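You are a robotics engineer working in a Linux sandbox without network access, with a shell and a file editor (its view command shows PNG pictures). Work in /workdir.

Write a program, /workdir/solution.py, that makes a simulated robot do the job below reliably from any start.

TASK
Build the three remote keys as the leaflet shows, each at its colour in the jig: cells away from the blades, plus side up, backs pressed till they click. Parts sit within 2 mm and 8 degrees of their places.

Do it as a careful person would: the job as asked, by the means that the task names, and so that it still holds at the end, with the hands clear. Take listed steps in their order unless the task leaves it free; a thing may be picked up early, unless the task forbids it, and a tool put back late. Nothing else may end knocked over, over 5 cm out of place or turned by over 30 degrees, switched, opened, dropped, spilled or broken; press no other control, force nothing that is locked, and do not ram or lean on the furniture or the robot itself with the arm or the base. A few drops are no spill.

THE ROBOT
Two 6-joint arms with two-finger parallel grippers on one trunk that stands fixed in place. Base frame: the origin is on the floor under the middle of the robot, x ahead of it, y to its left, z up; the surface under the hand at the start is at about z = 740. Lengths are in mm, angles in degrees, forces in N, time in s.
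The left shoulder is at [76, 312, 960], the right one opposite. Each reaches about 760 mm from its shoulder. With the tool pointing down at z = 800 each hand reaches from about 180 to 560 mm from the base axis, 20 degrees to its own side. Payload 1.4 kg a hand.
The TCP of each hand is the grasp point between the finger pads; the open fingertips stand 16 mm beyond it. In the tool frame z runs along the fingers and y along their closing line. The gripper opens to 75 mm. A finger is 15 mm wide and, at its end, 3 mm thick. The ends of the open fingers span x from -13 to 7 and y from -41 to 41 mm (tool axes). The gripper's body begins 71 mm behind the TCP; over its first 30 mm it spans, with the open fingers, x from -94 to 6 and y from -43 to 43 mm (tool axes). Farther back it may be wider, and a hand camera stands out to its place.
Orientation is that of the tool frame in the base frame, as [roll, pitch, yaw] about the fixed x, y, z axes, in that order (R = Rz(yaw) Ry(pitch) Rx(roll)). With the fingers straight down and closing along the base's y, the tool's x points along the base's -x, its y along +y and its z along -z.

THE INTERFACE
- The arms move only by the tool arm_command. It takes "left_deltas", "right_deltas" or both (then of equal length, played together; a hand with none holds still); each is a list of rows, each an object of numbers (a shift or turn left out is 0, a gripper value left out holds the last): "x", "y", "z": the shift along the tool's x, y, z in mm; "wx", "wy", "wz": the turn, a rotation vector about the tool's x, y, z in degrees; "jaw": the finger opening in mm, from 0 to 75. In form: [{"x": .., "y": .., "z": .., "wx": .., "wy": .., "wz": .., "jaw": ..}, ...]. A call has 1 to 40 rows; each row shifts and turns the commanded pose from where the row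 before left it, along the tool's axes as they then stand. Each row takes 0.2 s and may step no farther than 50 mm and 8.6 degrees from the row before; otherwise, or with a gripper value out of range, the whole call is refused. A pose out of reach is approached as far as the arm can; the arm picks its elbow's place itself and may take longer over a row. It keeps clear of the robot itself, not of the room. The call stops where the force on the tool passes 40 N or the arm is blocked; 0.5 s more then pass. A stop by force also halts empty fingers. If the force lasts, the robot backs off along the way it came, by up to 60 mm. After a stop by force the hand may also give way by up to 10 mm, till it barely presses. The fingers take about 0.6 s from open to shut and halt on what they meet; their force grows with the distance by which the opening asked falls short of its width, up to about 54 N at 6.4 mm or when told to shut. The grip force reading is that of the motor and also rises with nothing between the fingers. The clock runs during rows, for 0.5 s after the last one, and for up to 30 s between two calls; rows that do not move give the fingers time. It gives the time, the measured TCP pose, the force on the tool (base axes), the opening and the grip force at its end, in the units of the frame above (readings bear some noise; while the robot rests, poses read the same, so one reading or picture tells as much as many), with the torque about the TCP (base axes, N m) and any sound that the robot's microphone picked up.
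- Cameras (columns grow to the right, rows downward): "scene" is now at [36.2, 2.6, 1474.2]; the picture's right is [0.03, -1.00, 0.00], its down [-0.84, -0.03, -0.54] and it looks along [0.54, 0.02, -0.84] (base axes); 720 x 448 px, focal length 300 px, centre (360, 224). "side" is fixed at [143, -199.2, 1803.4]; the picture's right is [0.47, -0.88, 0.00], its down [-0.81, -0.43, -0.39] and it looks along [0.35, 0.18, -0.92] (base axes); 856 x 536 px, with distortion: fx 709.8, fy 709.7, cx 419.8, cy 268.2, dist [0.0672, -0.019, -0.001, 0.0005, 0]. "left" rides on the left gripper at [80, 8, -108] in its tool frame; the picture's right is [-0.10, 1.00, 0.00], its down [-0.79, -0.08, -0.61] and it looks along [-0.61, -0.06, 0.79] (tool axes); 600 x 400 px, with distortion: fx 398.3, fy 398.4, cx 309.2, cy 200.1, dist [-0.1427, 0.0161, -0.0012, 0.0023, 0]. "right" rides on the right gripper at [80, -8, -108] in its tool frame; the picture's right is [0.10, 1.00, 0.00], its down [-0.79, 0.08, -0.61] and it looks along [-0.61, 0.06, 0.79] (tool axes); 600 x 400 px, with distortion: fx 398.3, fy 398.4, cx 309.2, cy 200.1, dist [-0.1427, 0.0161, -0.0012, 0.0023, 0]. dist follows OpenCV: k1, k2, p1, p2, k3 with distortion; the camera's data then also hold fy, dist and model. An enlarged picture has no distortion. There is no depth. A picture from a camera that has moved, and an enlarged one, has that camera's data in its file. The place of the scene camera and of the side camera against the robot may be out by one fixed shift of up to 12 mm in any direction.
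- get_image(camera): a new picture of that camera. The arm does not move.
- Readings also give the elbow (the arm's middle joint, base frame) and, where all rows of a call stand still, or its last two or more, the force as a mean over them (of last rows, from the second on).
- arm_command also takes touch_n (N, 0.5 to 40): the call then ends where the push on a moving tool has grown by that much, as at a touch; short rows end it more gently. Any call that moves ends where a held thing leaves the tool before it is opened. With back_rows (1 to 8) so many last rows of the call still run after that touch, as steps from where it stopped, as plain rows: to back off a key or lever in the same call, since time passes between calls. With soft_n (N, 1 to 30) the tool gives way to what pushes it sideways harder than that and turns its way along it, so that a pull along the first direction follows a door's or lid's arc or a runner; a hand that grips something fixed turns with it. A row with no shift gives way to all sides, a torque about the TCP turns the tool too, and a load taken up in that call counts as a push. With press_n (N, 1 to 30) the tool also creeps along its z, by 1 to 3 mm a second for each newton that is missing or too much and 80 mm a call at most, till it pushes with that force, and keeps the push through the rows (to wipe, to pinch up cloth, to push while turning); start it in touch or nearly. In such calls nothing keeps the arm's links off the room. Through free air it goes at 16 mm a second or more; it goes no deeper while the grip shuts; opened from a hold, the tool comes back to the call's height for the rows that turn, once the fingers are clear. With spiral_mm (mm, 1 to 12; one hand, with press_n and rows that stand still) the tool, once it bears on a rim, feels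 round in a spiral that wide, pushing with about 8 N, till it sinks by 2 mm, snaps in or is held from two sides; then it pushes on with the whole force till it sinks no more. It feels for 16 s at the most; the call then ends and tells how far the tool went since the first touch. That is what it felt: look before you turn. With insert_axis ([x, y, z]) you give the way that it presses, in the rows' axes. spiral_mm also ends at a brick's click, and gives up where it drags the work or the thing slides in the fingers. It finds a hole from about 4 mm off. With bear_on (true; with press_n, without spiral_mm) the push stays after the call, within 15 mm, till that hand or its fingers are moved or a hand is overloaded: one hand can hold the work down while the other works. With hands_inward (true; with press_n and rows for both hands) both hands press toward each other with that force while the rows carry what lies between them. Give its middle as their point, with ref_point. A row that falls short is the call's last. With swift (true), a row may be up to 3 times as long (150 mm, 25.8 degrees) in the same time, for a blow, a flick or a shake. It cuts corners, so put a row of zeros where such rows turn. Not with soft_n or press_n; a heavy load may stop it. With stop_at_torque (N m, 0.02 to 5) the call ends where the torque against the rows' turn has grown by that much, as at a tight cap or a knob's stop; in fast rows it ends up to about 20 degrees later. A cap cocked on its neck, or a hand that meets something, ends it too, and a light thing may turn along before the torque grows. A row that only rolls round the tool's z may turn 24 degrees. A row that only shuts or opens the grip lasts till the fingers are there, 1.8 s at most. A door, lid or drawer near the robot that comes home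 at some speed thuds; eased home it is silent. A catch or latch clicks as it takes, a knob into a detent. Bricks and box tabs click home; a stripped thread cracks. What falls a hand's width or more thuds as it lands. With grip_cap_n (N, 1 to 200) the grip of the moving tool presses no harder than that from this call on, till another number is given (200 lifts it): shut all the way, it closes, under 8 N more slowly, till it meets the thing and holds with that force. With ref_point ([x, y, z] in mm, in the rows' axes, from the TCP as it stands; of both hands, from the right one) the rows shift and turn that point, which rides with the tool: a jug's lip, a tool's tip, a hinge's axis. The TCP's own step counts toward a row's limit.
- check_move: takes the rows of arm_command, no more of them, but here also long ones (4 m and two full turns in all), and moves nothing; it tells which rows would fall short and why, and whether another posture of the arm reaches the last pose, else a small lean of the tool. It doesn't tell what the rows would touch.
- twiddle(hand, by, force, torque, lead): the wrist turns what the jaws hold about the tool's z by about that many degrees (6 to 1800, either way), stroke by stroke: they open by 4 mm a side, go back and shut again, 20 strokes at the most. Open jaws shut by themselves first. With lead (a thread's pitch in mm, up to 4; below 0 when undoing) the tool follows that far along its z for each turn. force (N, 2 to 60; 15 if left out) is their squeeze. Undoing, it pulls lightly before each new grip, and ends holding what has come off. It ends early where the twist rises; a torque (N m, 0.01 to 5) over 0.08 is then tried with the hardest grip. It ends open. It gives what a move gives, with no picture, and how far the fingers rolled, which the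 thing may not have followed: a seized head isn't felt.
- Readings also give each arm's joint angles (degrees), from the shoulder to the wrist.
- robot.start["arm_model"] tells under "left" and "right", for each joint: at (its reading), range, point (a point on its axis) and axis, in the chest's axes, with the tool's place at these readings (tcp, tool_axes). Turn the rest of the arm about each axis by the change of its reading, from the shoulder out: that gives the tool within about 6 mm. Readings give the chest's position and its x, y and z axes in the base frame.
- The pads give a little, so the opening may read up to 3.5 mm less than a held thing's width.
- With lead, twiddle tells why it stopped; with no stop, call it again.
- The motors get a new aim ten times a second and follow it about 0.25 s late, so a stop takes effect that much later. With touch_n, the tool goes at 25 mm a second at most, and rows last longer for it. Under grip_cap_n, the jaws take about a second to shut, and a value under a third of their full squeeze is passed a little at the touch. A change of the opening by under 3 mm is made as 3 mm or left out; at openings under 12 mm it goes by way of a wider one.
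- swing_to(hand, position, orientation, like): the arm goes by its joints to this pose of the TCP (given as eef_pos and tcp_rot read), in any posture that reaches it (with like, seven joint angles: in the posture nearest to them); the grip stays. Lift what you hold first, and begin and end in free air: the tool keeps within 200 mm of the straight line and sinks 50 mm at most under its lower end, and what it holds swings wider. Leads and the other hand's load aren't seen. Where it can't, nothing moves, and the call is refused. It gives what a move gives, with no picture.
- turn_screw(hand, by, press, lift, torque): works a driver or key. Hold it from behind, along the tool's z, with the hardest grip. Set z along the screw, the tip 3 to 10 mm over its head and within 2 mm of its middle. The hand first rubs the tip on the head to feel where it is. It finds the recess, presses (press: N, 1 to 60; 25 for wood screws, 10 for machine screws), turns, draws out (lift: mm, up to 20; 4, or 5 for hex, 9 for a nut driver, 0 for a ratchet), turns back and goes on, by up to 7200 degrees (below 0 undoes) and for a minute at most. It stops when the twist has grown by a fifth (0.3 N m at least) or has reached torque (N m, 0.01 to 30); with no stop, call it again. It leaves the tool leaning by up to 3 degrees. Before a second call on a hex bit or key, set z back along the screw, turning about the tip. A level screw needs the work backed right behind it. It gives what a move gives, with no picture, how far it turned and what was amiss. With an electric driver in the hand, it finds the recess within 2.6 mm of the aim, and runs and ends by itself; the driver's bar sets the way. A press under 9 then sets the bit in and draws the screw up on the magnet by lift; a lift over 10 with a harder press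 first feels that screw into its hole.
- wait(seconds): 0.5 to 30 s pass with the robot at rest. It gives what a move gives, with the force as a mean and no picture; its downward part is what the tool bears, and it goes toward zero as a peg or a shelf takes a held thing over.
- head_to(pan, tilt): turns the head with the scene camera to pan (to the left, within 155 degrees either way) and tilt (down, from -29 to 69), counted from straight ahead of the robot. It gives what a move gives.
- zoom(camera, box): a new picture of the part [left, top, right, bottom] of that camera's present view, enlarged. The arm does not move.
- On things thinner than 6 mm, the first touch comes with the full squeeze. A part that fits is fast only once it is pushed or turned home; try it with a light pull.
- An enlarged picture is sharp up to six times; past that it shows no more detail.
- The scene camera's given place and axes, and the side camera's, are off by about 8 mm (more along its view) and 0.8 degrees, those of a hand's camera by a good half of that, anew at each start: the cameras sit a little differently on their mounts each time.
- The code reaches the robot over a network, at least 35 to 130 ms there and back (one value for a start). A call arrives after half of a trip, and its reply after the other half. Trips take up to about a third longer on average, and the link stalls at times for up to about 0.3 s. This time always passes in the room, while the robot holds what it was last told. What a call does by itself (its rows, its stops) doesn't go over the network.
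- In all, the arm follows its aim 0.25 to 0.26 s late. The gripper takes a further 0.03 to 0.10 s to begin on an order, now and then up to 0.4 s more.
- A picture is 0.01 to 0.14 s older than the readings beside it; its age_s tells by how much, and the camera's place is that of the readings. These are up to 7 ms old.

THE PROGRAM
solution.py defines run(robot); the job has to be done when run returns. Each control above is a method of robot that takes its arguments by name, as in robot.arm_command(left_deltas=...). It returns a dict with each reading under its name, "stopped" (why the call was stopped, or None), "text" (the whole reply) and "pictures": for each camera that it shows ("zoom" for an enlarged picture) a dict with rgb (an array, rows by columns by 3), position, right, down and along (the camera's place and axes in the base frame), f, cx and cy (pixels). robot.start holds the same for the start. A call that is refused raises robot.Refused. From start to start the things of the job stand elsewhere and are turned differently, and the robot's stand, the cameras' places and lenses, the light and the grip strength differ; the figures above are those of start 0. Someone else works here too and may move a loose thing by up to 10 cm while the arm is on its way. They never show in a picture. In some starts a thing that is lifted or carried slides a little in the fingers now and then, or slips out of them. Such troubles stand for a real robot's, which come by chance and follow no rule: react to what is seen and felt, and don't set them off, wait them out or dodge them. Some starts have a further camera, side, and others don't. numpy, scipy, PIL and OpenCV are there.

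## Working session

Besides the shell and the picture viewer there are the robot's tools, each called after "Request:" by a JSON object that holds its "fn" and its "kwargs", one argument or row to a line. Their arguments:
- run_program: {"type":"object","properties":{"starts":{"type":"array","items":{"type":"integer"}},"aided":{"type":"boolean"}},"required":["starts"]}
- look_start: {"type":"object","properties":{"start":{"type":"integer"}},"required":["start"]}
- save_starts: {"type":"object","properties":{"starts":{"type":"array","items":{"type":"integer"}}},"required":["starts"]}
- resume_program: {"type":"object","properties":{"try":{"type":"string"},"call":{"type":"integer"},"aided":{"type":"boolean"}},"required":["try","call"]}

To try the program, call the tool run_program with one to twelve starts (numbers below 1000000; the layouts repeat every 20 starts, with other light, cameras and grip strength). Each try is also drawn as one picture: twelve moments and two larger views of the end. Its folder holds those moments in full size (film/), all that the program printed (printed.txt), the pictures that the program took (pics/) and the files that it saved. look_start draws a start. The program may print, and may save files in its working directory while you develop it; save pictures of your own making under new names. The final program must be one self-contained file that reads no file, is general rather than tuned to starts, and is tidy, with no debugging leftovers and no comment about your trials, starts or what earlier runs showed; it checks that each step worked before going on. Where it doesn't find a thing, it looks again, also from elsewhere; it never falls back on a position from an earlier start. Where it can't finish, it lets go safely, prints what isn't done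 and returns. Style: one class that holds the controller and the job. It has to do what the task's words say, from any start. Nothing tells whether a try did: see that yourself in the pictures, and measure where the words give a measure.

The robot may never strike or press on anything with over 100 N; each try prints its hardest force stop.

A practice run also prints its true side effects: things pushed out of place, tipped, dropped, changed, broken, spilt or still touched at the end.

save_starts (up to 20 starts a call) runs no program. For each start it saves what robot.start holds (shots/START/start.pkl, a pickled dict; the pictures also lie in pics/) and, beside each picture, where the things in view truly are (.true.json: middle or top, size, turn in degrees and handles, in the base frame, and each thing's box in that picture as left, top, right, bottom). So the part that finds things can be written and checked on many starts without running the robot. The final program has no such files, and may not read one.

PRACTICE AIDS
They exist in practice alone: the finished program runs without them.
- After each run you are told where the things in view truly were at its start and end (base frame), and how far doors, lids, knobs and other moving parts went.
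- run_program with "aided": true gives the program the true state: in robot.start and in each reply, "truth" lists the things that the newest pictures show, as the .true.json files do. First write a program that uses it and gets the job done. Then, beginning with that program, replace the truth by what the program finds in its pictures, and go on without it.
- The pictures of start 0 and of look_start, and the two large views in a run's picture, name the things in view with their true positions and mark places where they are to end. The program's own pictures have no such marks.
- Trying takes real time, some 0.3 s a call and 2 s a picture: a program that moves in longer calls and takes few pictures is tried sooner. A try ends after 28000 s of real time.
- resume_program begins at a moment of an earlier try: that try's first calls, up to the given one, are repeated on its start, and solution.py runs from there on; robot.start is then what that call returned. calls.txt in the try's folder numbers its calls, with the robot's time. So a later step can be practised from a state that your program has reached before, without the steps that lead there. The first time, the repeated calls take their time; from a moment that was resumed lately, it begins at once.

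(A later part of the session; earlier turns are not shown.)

Request:
{"fn": "run_program", "kwargs": {
  "starts": [141,143,145,147,148,149],
  "aided": true
}}

```text
start 141: the program ran to its end; ended at 775 s after 730 calls; force stops 0; side effects: none; picture: runs/049_start141/film.png
truly, at the start (base frame, mm): key shell middle [489.0, 237.0, 759.0], turned -87.0 degrees; circuit board middle [478.0, -195.0, 759.0], turned -90.0 degrees; coin cell middle [572.0, 281.0, 748.0], turned -83.0 degrees; key shell middle [493.0, 167.0, 759.0], turned -90.0 degrees; circuit board middle [478.0, -259.0, 759.0], turned -90.0 degrees; coin cell middle [575.0, 240.0, 748.0], turned -93.0 degrees; key shell middle [489.0, 297.0, 759.0], turned -89.0 degrees; circuit board middle [481.0, -319.0, 759.0], turned -92.0 degrees; coin cell middle [591.0, 178.0, 753.0], turned -85.0 degrees; key back middle [568.0, -407.0, 744.0], turned -6.0 degrees; key back middle [568.0, -195.0, 754.0], turned -90.0 degrees; key back middle [668.0, -314.0, 744.0], turned -23.0 degrees
truly, at the end (base frame, mm): key shell middle [517.0, 61.0, 756.0], turned -90.0 degrees; circuit board middle [498.0, 61.0, 759.0], turned -90.0 degrees; coin cell middle [483.0, 61.0, 760.0], turned -85.0 degrees; key shell middle [517.0, -14.0, 756.0], turned -90.0 degrees; circuit board middle [498.0, -88.0, 759.0], turned -90.0 degrees; coin cell middle [482.0, -14.0, 760.0], turned -121.0 degrees; key shell middle [517.0, -89.0, 756.0], turned -90.0 degrees; circuit board middle [497.0, -14.0, 759.0], turned -90.0 degrees; coin cell middle [483.0, -89.0, 760.0], turned 169.0 degrees; key back middle [497.0, 61.0, 763.0], turned 90.0 degrees; key back middle [497.0, -14.0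, 763.0], turned -90.0 degrees; key back middle [497.0, -89.0, 763.0], turned 90.0 degrees
fit_part: the board of the red key has left its place

start 143: the program ran to its end; ended at 676 s after 719 calls; force stops 0; side effects: none; picture: runs/049_start143/film.png
truly, at the start (base frame, mm): key shell middle [441.0, 305.0, 759.0], turned -84.0 degrees; circuit board middle [472.0, -120.0, 759.0], turned -84.0 degrees; coin cell middle [531.0, 365.0, 752.0], turned -84.0 degrees; key shell middle [448.0, 241.0, 759.0], turned -84.0 degrees; circuit board middle [479.0, -184.0, 759.0], turned -84.0 degrees; coin cell middle [536.0, 315.0, 757.0], turned -84.0 degrees; key shell middle [447.0, 365.0, 759.0], turned -88.0 degrees; circuit board middle [486.0, -247.0, 759.0], turned -84.0 degrees; coin cell middle [536.0, 270.0, 748.0], turned -101.0 degrees; key back middle [607.0, -364.0, 744.0], turned 24.0 degrees; key back middle [662.0, -119.0, 744.0], turned -160.0 degrees; key back middle [645.0, -234.0, 748.0], turned 99.0 degrees
truly, at the end (base frame, mm): key shell middle [484.0, 138.0, 756.0], turned -84.0 degrees; circuit board middle [464.0, 135.0, 759.0], turned -84.0 degrees; coin cell middle [465.0, -13.0, 760.0], turned 128.0 degrees; key shell middle [492.0, 64.0, 756.0], turned -84.0 degrees; circuit board middle [473.0, 62.0, 759.0], turned -85.0 degrees; coin cell middle [450.0, 133.0, 760.0], turned 165.0 degrees; key shell middle [500.0, -10.0, 756.0], turned -84.0 degrees; circuit board middle [480.0, -12.0, 759.0], turned -84.0 degrees; coin cell middle [458.0, 60.0, 760.0], turned -143.0 degrees; key back middle [464.0, 136.0, 763.0], turned 96.0 degrees; key back middle [472.0, 62.0, 763.0], turned -83.0 degrees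; key back middle [480.0, -12.0, 763.0], turned 97.0 degrees

start 145: the program ran to its end; ended at 700 s after 730 calls; force stops 0; side effects: none; picture: runs/049_start145/film.png
truly, at the start (base frame, mm): key shell middle [489.0, 202.0, 759.0], turned -93.0 degrees; circuit board middle [455.0, -222.0, 759.0], turned -93.0 degrees; coin cell middle [585.0, 252.0, 754.0], turned -104.0 degrees; key shell middle [484.0, 132.0, 759.0], turned -97.0 degrees; circuit board middle [449.0, -281.0, 759.0], turned -93.0 degrees; coin cell middle [578.0, 183.0, 748.0], turned -98.0 degrees; key shell middle [490.0, 259.0, 759.0], turned -94.0 degrees; circuit board middle [458.0, -346.0, 759.0], turned -95.0 degrees; coin cell middle [573.0, 131.0, 754.0], turned -83.0 degrees; key back middle [539.0, -354.0, 754.0], turned -93.0 degrees; key back middle [583.0, -138.0, 751.0], turned 64.0 degrees; key back middle [542.0, -290.0, 754.0], turned -93.0 degrees
truly, at the end (base frame, mm): key shell middle [506.0, 31.0, 756.0], turned -93.0 degrees; circuit board middle [486.0, 31.0, 759.0], turned -92.0 degrees; coin cell middle [467.0, -42.0, 760.0], turned -8.0 degrees; key shell middle [502.0, -44.0, 756.0], turned -93.0 degrees; circuit board middle [478.0, -119.0, 759.0], turned -92.0 degrees; coin cell middle [471.0, 32.0, 760.0], turned -134.0 degrees; key shell middle [499.0, -119.0, 756.0], turned -93.0 degrees; circuit board middle [482.0, -43.0, 759.0], turned -92.0 degrees; coin cell middle [463.0, -118.0, 760.0], turned -107.0 degrees; key back middle [486.0, 32.0, 763.0], turned -92.0 degrees; key back middle [482.0, -43.0, 763.0], turned 88.0 degrees; key back middle [479.0, -118.0, 763.0], turned -93.0 degrees

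start 147: the program ran to its end; ended at 677 s after 660 calls; force stops 0; side effects: none; picture: runs/049_start147/film.png
truly, at the start (base frame, mm): key shell middle [462.0, 122.0, 759.0], turned -93.0 degrees; circuit board middle [428.0, -303.0, 759.0], turned -93.0 degrees; coin cell middle [551.0, 170.0, 748.0], turned -94.0 degrees; key shell middle [453.0, 60.0, 759.0], turned -95.0 degrees; circuit board middle [437.0, -370.0, 759.0], turned -93.0 degrees; coin cell middle [547.0, 96.0, 748.0], turned -90.0 degrees; key shell middle [472.0, 185.0, 759.0], turned -93.0 degrees; circuit board middle [421.0, -431.0, 759.0], turned -93.0 degrees; coin cell middle [545.0, 56.0, 748.0], turned -97.0 degrees; key back middle [549.0, -521.0, 744.0], turned -163.0 degrees; key back middle [581.0, -323.0, 748.0], turned 23.0 degrees; key back middle [577.0, -430.0, 748.0], turned -34.0 degrees; leaflet middle [768.0, -225.0, 873.0], turned -93.0 degrees
truly, at the end (base frame, mm): key shell middle [483.0, -50.0, 756.0], turned -93.0 degrees; circuit board middle [459.0, -124.0, 759.0], turned -94.0 degrees; coin cell middle [449.0, -47.0, 760.0], turned -120.0 degrees; key shell middle [478.0, -125.0, 756.0], turned -93.0 degrees; circuit board middle [454.0, -199.0, 759.0], turned -94.0 degrees; coin cell middle [438.0, -198.0, 760.0], turned -117.0 degrees; key shell middle [474.0, -200.0, 756.0], turned -93.0 degrees; circuit board middle [464.0, -49.0, 759.0], turned -93.0 degrees; coin cell middle [444.0, -123.0, 760.0], turned -119.0 degrees; key back middle [463.0, -49.0, 763.0], turned -94.0 degrees; key back middle [458.0, -124.0, 763.0], turned 87.0 degrees; key back middle [454.0, -199.0, 763.0], turned 86.0 degrees

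start 148: the program ran to its end; ended at 668 s after 657 calls; force stops 0; side effects: none; picture: runs/049_start148/film.png
truly, at the start (base frame, mm): key shell middle [503.0, 278.0, 759.0], turned -100.0 degrees; circuit board middle [450.0, -140.0, 759.0], turned -95.0 degrees; coin cell middle [606.0, 337.0, 757.0], turned -98.0 degrees; key shell middle [499.0, 218.0, 759.0], turned -95.0 degrees; circuit board middle [461.0, -205.0, 759.0], turned -96.0 degrees; coin cell middle [587.0, 275.0, 752.0], turned -92.0 degrees; key shell middle [511.0, 346.0, 759.0], turned -95.0 degrees; circuit board middle [437.0, -268.0, 759.0], turned -95.0 degrees; coin cell middle [595.0, 210.0, 757.0], turned -91.0 degrees; key back middle [420.0, -362.0, 744.0], turned -156.0 degrees; key back middle [539.0, -149.0, 754.0], turned -95.0 degrees; key back middle [651.0, -192.0, 744.0], turned 180.0 degrees; leaflet middle [736.0, 75.0, 873.0], turned -94.0 degrees
truly, at the end (base frame, mm): key shell middle [513.0, 111.0, 756.0], turned -95.0 degrees; circuit board middle [493.0, 114.0, 759.0], turned -95.0 degrees; coin cell middle [471.0, 38.0, 760.0], turned -129.0 degrees; key shell middle [506.0, 35.0, 756.0], turned -96.0 degrees; circuit board middle [479.0, -37.0, 759.0], turned -94.0 degrees; coin cell middle [464.0, -36.0, 760.0], turned -119.0 degrees; key shell middle [499.0, -39.0, 756.0], turned -96.0 degrees; circuit board middle [486.0, 37.0, 759.0], turned -96.0 degrees; coin cell middle [478.0, 115.0, 760.0], turned 7.0 degrees; key back middle [493.0, 113.0, 763.0], turned -95.0 degrees; key back middle [486.0, 37.0, 763.0], turned -96.0 degrees; key back middle [479.0, -37.0, 763.0], turned -96.0 degrees
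fit_part: the board of the red key doesn't go home

start 149: the program ran to its end; ended at 734 s after 766 calls; force stops 0; side effects: none; picture: runs/049_start149/film.png
truly, at the start (base frame, mm): key shell middle [494.0, 129.0, 759.0], turned -91.0 degrees; circuit board middle [437.0, -301.0, 759.0], turned -93.0 degrees; coin cell middle [583.0, 181.0, 752.0], turned -107.0 degrees; key shell middle [504.0, 66.0, 759.0], turned -97.0 degrees; circuit board middle [434.0, -360.0, 759.0], turned -95.0 degrees; coin cell middle [576.0, 135.0, 748.0], turned -96.0 degrees; key shell middle [502.0, 190.0, 759.0], turned -95.0 degrees; circuit board middle [428.0, -423.0, 759.0], turned -95.0 degrees; coin cell middle [586.0, 71.0, 748.0], turned -96.0 degrees; key back middle [485.0, -513.0, 744.0], turned 42.0 degrees; key back middle [530.0, -305.0, 754.0], turned -95.0 degrees; key back middle [710.0, -426.0, 744.0], turned 38.0 degrees; leaflet middle [766.0, -67.0, 873.0], turned -88.0 degrees
truly, at the end (base frame, mm): key shell middle [504.0, -46.0, 756.0], turned -95.0 degrees; circuit board middle [478.0, -118.0, 759.0], turned -95.0 degrees; coin cell middle [454.0, -191.0, 760.0], turned 87.0 degrees; key shell middle [497.0, -120.0, 756.0], turned -95.0 degrees; circuit board middle [469.0, -192.0, 759.0], turned -96.0 degrees; coin cell middle [470.0, -41.0, 760.0], turned -121.0 degrees; key shell middle [490.0, -195.0, 756.0], turned -95.0 degrees; circuit board middle [485.0, -43.0, 759.0], turned -95.0 degrees; coin cell middle [463.0, -117.0, 760.0], turned -89.0 degrees; key back middle [484.0, -44.0, 763.0], turned 84.0 degrees; key back middle [477.0, -118.0, 763.0], turned -95.0 degrees; key back middle [470.0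, -193.0, 763.0], turned 85.0 degrees
```

```bash
cd /workdir && dev/sm 049; cat dev/ck.py | head -30; ls runs/049_start141 | grep -v "^[orh][0-9]"; grep -n "has left its place" runs/049_start141/log.txt | head -2
```

```text
== 049_start141 |17 shR |51 shW |77 shB SD |143 boR T177:2.9[-8.0 -7.2 2.5] (182 sl1.4 xy-2.4,-2.2 0.7/0.9) N (199 sl0.9 xy-0.9,-0.9 0.63/0.83) |199 boW |232 boB T263:2.9[-2.9 -2.1 2.8] |278 ceR !294 the board of the red key has left its place SD |314 boR (316 sl1.0 xy-1.6,-5.0 0.74/0.94) N |340 ceR N (402 sl3.7 xy-0.1,0.2 0.88/0.97) |403 ceW N |471 ceB SD (551 sl2.1 xy1.3,0.1 0.99/1.0) N |575 baR P11 |635 baW P11 (676 sl8.4 xy-0.2,-0.4 0.9/0.8) |676 baB P14 END 720
== 049_start143 |17 shR |50 shW |82 shB |126 boR T159:2.9[-3.2 -2.7 4.2] (164 sl7.6 xy1.8,2.2 0.48/0.9) N |183 boW |235 boB |281 ceR N |335 ceW N |388 ceB SD N |521 baR T567:2.5[-0.7 -1.0 1.8] P11 |577 baW P11 (630 sl4.4 xy0.1,-0.3 0.88/0.76) |630 baB P17 END 709
== 049_start145 |17 shR |50 shW |85 shB SD |164 boR |200 boW |232 boB |278 ceR (344 sl10.5 xy1.2,-0.8 0.61/1.0) N (359 sl4.2 xy-0.6,0.3 0.96/0.84) |360 ceW SD (438 sl3.0 xy-0.3,-1.2 0.98/1.0) N (451 sl2.8 xy-0.4,-1.3 0.99/0.99) |452 ceB SD (551 sl2.0 xy1.3,0.8 0.9/1.0) N |574 baR P11 |620 baW P14 (660 sl1.1 xy-0.0,-0.5 0.81/0.89) |660 baB P11 END 720
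== 049_start147 |17 shR |52 shW |83 shB SD |152 boR |182 boW |213 boB |252 ceR N |327 ceW (406 sl3.0 xy1.5,-1.2 0.96/1.0) N |420 ceB (476 sl6.9 xy-0.9,0.1 0.8/0.98) N |507 baR P14 |568 baW P14 (611 sl8.9 xy-0.1,-0.3 0.81/0.9) |611 baB P11 END 650
== 049_start148 |17 shR |47 shW |74 shB |115 boR T148:2.9[2.0 -1.2 6.6] (153 sl4.7 xy1.6,-2.7 0.14/0.87) !153 the board of the red key doesn't go home |163 boR |198 boW |232 boB |271 ceR (342 sl10.7 xy1.1,-0.4 0.51/0.98) N |358 ceW N (411 sl4.4 xy-0.4,-0.2 0.96/0.86) |412 ceB SD (475 sl1.0 xy1.3,0.9 1.0/1.0) N |499 baR SD P11 (565 sl10.2 xy-0.5,0.5 0.88/0.88) |565 baW T597:2.9[-1.8 -2.5 1.5] P14 (608 sl3.6 xy0.1,-0.2 0.91/0.8) |608 baB P14 END 647
== 049_start149 |17 shR |46 shW |81 shB SD |155 boR |189 boW |220 boB |261 ceR (349 sl2.1 xy1.6,-1.5 0.99/0.98) N |368 ceW N (458 sl4.8 xy-1.0,1.0 0.98/0.96) |459 ceB SD N |574 baR T616:2.5[-1.1 -1.6 1.5] P11 |626 baW P14 (663 sl8.9 xy-0.3,-0.5 0.91/0.88) |663 baB DRAG SEARCH P23 P17 (756 sl8.3 xy-0.5,-0.7 0.88/0.91) END 756
# ck.py RUN... : end state by the truth of the last head view
import sys,glob,pickle,numpy as np
for r in [x for a in sys.argv[1:] for x in sorted(glob.glob(f'/workdir/runs/{a}_*'))]:
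    D=pickle.load(open(r+'/dbg.pkl','rb'));T=D['heads'][max(D['heads'])]['truth'];o=[]
    S=[t for t in T if t['name']=='key shell']
    for t in T:
        z={'key shell':756,'circuit board':759,'coin cell':760,'key back':763}.get(t['name'])
        if z:
            s=min(S,key=lambda s:np.linalg.norm(np.subtract(s['centre'],t['centre'])));dy=(t['yaw']-s['yaw']+90)%180-90
            if t['centre'][2]!=z or t['tilt']>0 or (abs(dy)>1 and 'cell' not in t['name']): o.append((t['name'],t['centre'],t['tilt'],dy))
    if o: print(r[14:],o)
calls.txt
dbg.pkl
film
film.png
log.txt
pics
printed.txt
solution.py
216:294    TROUBLE insert the board of the red key has left its place
217:294   TROUBLE fit_part the board of the red key has left its place
```

```bash
cd /workdir && dev/lg 049_start141 155 199; dev/lg 049_start141 314 340 "SEATED\|rubbed"; echo; dev/lg 049_start143 138 183 | grep -v servo;  echo; dev/lg 049_start148 126 163 | grep -v servo
```

```text
155 look r cam 0.83/478/1 jump 0.4 0.2 board 0.62 [480.7 -191.0 755.0 0 0 -0.1]F
155 servo 0 left [-1.4 0 -0.1 0 0.4 0.0] F [-1.5 0.1 0.6]
156 jaw 19.3 23.8 40.8
158 look r cam 0.86/495/1 jump 0.4 0.1 held 0.71 [4.3 -12.4 -23.2 -15.8 11.3 -56.6] at [475.0 -195.9 788.3 0.8 0.2 -1.2]
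159 INSERT right red 0
160 look r cam 0.94/362/1 jump 1.9 0.2 held 0.71 [4.2 -12.4 -23.2 -15.8 11.3 -56.6] at [492.9 59.4 794.0 0.3 0 0.2]
162 look r cam 0.89/342/1 jump 0.7 0.1 held 0.69 [4.2 -12.4 -23.2 -15.8 11.3 -56.6] at [498.5 64.1 767.6 0 0.3 0.2]
162 TUCK_IN right red 0
167 servo 5 left [-0.4 0.5 1.4 0.2 0 -0.1] F [-3.3 -1.3 -1.3]
168 look r cam 0.90/352/1 jump 0.6 0.1 held 0.63 [4.2 -12.3 -23.3 -16.0 11.9 -56.7] at [501.1 66.5 762.3 2.6 -0.7 -0.1]
168 servo 0 left [-0.3 0.2 0.8 0 0.6 -0.1] F [-3.3 -1.3 -1.3]
169 servo 1 left [-0.2 1.0 1.1 0.1 0 -0.2] F [9.2 7.4 -0.1]
170 look r cam 0.89/349/1 jump 1.0 0 held 0.73 [5.3 -12.1 -23.1 -11.9 9.6 -55.4] at [501.9 67.3 759.1 6.6 -3.8 0.3]
177 tucked 2.9 [-8.0 -7.2 2.5]
178 LET_GO right 2
179 jaw 26.8 26.6 0.1
182 look r cam 0.88/553/1 jump 1.2 0.1
182 SEATED? board [-3.4 -3.1 0.9 -0.5 1.4] flat [-2.4 -2.2 0.1] 0.70 0.90
182 NUDGE right board5 red True 6
185 look r cam 0.85/540/1 jump 1.3 0.1
187 servo 2 left [0.1 -0.2 0.5 0.1 0 0.0] F [3.4 4.7 1.5]
195 rubbed [4.4 2.6 5.8]
199 look r cam 0.87/598/1 jump 0.9 0.1
199 SEATED? board [-3.5 -3.3 2.9 -0.2 0.9] flat [-0.9 -0.9 0.4] 0.63 0.83
199 FIT_PART board white
199 plan 25 right turn 0 tool [465.7 -254.8 775.1 0 0 -72.2] w 24.8 0.4s
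199 plan 24 right turn 0 tool [469.6 -314.1 775.1 0 0 -74.0] w 24.8 0.4s
199 PICK board4 
199 plan 24 right turn 0 tool [469.6 -314.1 775.1 0 0 -74.0] w 24.8 0.4s
316 SEATED? board [-3.0 -4.5 1.7 0.5 1.0] flat [-1.6 -5.0 -0.2] 0.74 0.94
326 rubbed [4.6 5.6 3.0]
330 SEATED? board [0.6 -0.8 -0.9 0.6 0.6] flat [0 -0.5 0.4] 0.87 0.88

138 jaw 19.3 23.2 28.3
140 look r cam 0.87/710/1 jump 0.8 0.1 held 0.67 [2.7 -11.1 -23.9 -22.1 21.5 -48.3] at [470.8 -123.8 791.5 -0.4 -0.4 16.2]
141 INSERT right red 0
142 look r cam 0.89/484/1 jump 2.4 0.2 held 0.64 [2.7 -11.1 -23.9 -22.2 21.5 -48.4] at [453.2 128.3 791.9 -0.1 -0.1 6.7]
144 look r cam 0.88/426/1 jump 0.3 0.1 held 0.69 [2.7 -11.1 -23.9 -22.1 21.5 -48.4] at [461.1 137.1 767.0 -0.1 0 6.7]
144 TUCK_IN right red 0
148 look r cam 0.87/427/1 jump 0.4 0.1 held 0.66 [2.7 -11.0 -23.9 -22.0 21.7 -48.5] at [463.1 141.1 760.8 2.6 -1.4 6.7]
152 look r cam 0.84/433/1 jump 0.7 0.1 held 0.66 [2.7 -11.0 -23.9 -22.0 21.8 -48.5] at [464.7 141.8 760.2 3.2 -1.8 6.6]
159 tucked 2.9 [-3.2 -2.7 4.2]
160 LET_GO right 2
161 jaw 26.8 27.1 0.0
164 look r cam 0.89/666/1 jump 0.6 0.0
164 SEATED? board [1.4 1.9 0.3 -0.9 7.6] flat [1.8 2.2 0.1] 0.48 0.90
164 NUDGE right board3 red True 6
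167 look r cam 0.88/578/1 jump 1.0 0.1
179 rubbed [-0.8 -4.9 3.3]
183 look r cam 0.93/694/1 jump 1.4 0.2
183 SEATED? board [0.9 0.7 -1.3 0.1 0.6] flat [-0.6 -0.7 0.6] 0.81 0.87
183 FIT_PART board white
183 plan 58 right turn 0 tool [464.2 -185.3 775.9 0 -20.0 60.5] w 24.8 0.6s
183 plan 59 right turn 0 tool [471.7 -248.9 775.9 0 -20.0 60.5] w 24.8 0.5s
183 PICK board4 
183 plan 58 right turn 0 tool [464.2 -185.3 775.9 0 -20.0 60.5] w 24.8 0.5s

126 look l cam 0.65/423/2 jump 0.9 0 held 0.53 [4.7 9.8 -21.4 19.1 19.5 44.7] at [430.3 -151.0 793.2 1.5 0.6 -18.6]
127 INSERT left red 0
128 look l cam 0.71/1028/1 jump 1.4 0.3 held 0.52 [4.7 9.8 -21.4 18.9 19.6 44.6] at [475.1 107.6 800.4 -0.2 -0.4 -5.9]
130 look l cam 0.63/840/2 jump 1.3 0.2 held 0.52 [4.7 9.8 -21.4 18.7 19.6 44.6] at [475.8 102.1 762.7 0.1 1.0 -6.2]
130 TUCK_IN left red 0
132 look l cam 0.61/886/2 jump 0.6 0.1 held 0.48 [4.7 9.8 -21.4 18.7 19.7 44.6] at [481.3 97.1 762.0 -2.5 -1.2 -6.1]
134 look l cam 0.62/907/2 jump 0.4 0.1 held 0.48 [4.7 9.8 -21.4 18.7 19.8 44.6] at [482.1 96.5 762.0 -2.8 -1.3 -5.7]
137 look l cam 0.61/924/2 jump 0.5 0.1 held 0.50 [4.7 9.7 -21.4 18.7 19.9 44.6] at [482.9 96.6 762.4 -2.9 -1.4 -5.7]
141 look l cam 0.61/939/2 jump 0.2 0.1 held 0.49 [4.7 9.7 -21.4 18.7 19.9 44.5] at [485.5 95.5 762.6 -3.0 -1.9 -5.6]
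148 tucked 2.9 [2.0 -1.2 6.6]
149 LET_GO left 2
150 jaw 26.8 27.2 0.2
153 look l cam 0.84/482/1 jump 1.0 0.5
153 SEATED? board [10.0 -7.8 4.1 -2.7 4.7] flat [1.6 -2.7 0.0] 0.14 0.87
153 TROUBLE fit_part the board of the red key doesn't go home
153 RECOVER
153 SURVEY
163 FIT_PART board red
163 plan 89 right turn 0 tool [403.8 -283.5 775.6 0 -30.0 47.9] w 24.8 0.5s
163 plan 88 right turn 0 tool [427.6 -221.2 775.6 0 -30.0 47.7] w 24.8 0.5s
163 plan 14 left turn 0 tool [475.9 92.5 778.2 0.8 -4.6 -62.6] w 24.8 0.5s
163 PICK board5 
163 plan 14 left turn 0 tool [475.9 92.5 778.2 0.8 -4.6 -62.6] w 24.8 0.5s
```

```bash
cd /workdir && grep -H "SEATED? board" runs/04[1-9]_*/log.txt runs/03[6-9]_*/log.txt | awk '{a=$(NF-1);b=$NF; if (a<b-0.03 || a<0.66) print}' | sed 's/runs.//; s/.log.txt//; s/  */ /g' | cut -c1-130; grep -h "SEATED? board" runs/04[1-9]_*/log.txt runs/03[6-9]_*/log.txt | wc -l; python3 - <<'E'
import cv2,numpy as np
ims=[cv2.resize(cv2.imread(f'runs/049_start141/{f}')[100:400,225:675],None,fx=2,fy=2) for f in ('o0182.jpg','o0199.jpg','o0294.jpg','o0316.jpg')]
cv2.imwrite('view/a.png',np.vstack([np.hstack(ims[:2]),np.hstack(ims[2:])]))
E
```

```text
041_start54:236 SEATED? board [1.2 1.0 -0.9 0.0 0.8] flat [0.6 0.7 0.2] 0.90 0.94
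041_start86:162 SEATED? board [2.4 0.8 -2.0 0.3 1.1] flat [0.6 -0.6 0.9] 0.81 0.87
041_start86:199 SEATED? board [-0.1 1.7 0.4 0.1 7.9] flat [0.2 1.5 0.2] 0.55 0.87
041_start88:194 SEATED? board [3.4 -1.9 1.9 2.1 10.1] flat [3.3 -1.5 1.8] 0.40 0.91
041_start88:280 SEATED? board [4.7 3.0 0.8 4.5 4.9] flat [3.9 2.8 4.6] 0.41 0.91
041_start94:177 SEATED? board [0.6 1.1 -1.2 0.1 1.0] flat [-0.4 0.1 0.9] 0.75 0.81
044_start110:242 SEATED? board [2.1 -0.2 1.1 0.4 3.9] flat [1.9 0.2 2.1] 0.51 0.88
044_start117:181 SEATED? board [1.5 4.4 2.7 10.8 8.0] flat [1.5 1.0 -1.2] 0.24 0.91
044_start127:263 SEATED? board [-5.0 -5.1 1.5 -0.0 1.3] flat [-3.9 -4.6 0.3] 0.66 0.93
044_start127:277 SEATED? board [-2.0 -2.5 2.5 1.2 9.8] flat [-0.7 -1.7 0.2] 0.52 0.94
048_start143:421 SEATED? board [0.7 1.7 0.6 -2.2 7.7] flat [1.3 2.5 -0.9] 0.48 0.89
048_start143:442 SEATED? board [1.3 2.3 -0.2 -2.0 8.2] flat [0.9 2.0 0.1] 0.47 0.93
048_start143:463 SEATED? board [1.4 2.0 -0.2 -1.9 7.5] flat [1.2 2.0 -0.1] 0.47 0.92
048_start143:483 SEATED? board [1.1 1.3 -1.8 -0.4 0.7] flat [-0.9 -0.6 -0.3] 0.85 0.89
049_start141:182 SEATED? board [-3.4 -3.1 0.9 -0.5 1.4] flat [-2.4 -2.2 0.1] 0.70 0.90
049_start141:199 SEATED? board [-3.5 -3.3 2.9 -0.2 0.9] flat [-0.9 -0.9 0.4] 0.63 0.83
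049_start141:316 SEATED? board [-3.0 -4.5 1.7 0.5 1.0] flat [-1.6 -5.0 -0.2] 0.74 0.94
049_start143:164 SEATED? board [1.4 1.9 0.3 -0.9 7.6] flat [1.8 2.2 0.1] 0.48 0.90
049_start143:183 SEATED? board [0.9 0.7 -1.3 0.1 0.6] flat [-0.6 -0.7 0.6] 0.81 0.87
049_start147:213 SEATED? board [0.1 0.9 -1.3 -0.5 0.6] flat [-0.7 0.5 -0.2] 0.85 0.89
049_start148:153 SEATED? board [10.0 -7.8 4.1 -2.7 4.7] flat [1.6 -2.7 0.0] 0.14 0.87
049_start148:232 SEATED? board [1.0 0.7 -1.3 -0.3 0.6] flat [-0.2 -0.4 0.5] 0.89 0.93
036_start60:210 SEATED? board [5.3 0.6 0.7 2.6 3.9] flat [4.7 0.8 3.4] 0.62 0.85
036_start63:151 SEATED? board [2.8 4.8 0.6 6.6 8.8] flat [1.9 1.7 -0.2] 0.26 0.80
036_start65:247 SEATED? board [1.7 1.6 -1.7 0.1 0.9] flat [0.6 0.8 0.9] 0.83 0.87
037_start74:230 SEATED? board [1.1 0.7 -1.0 -0.5 0.4] flat [0.4 0.1 -0.5] 0.81 0.85
038_start74:519 SEATED? board [1.8 1.1 -2.1 -1.1 2.1] flat [0.5 0.2 -1.0] 0.80 0.84
204
```

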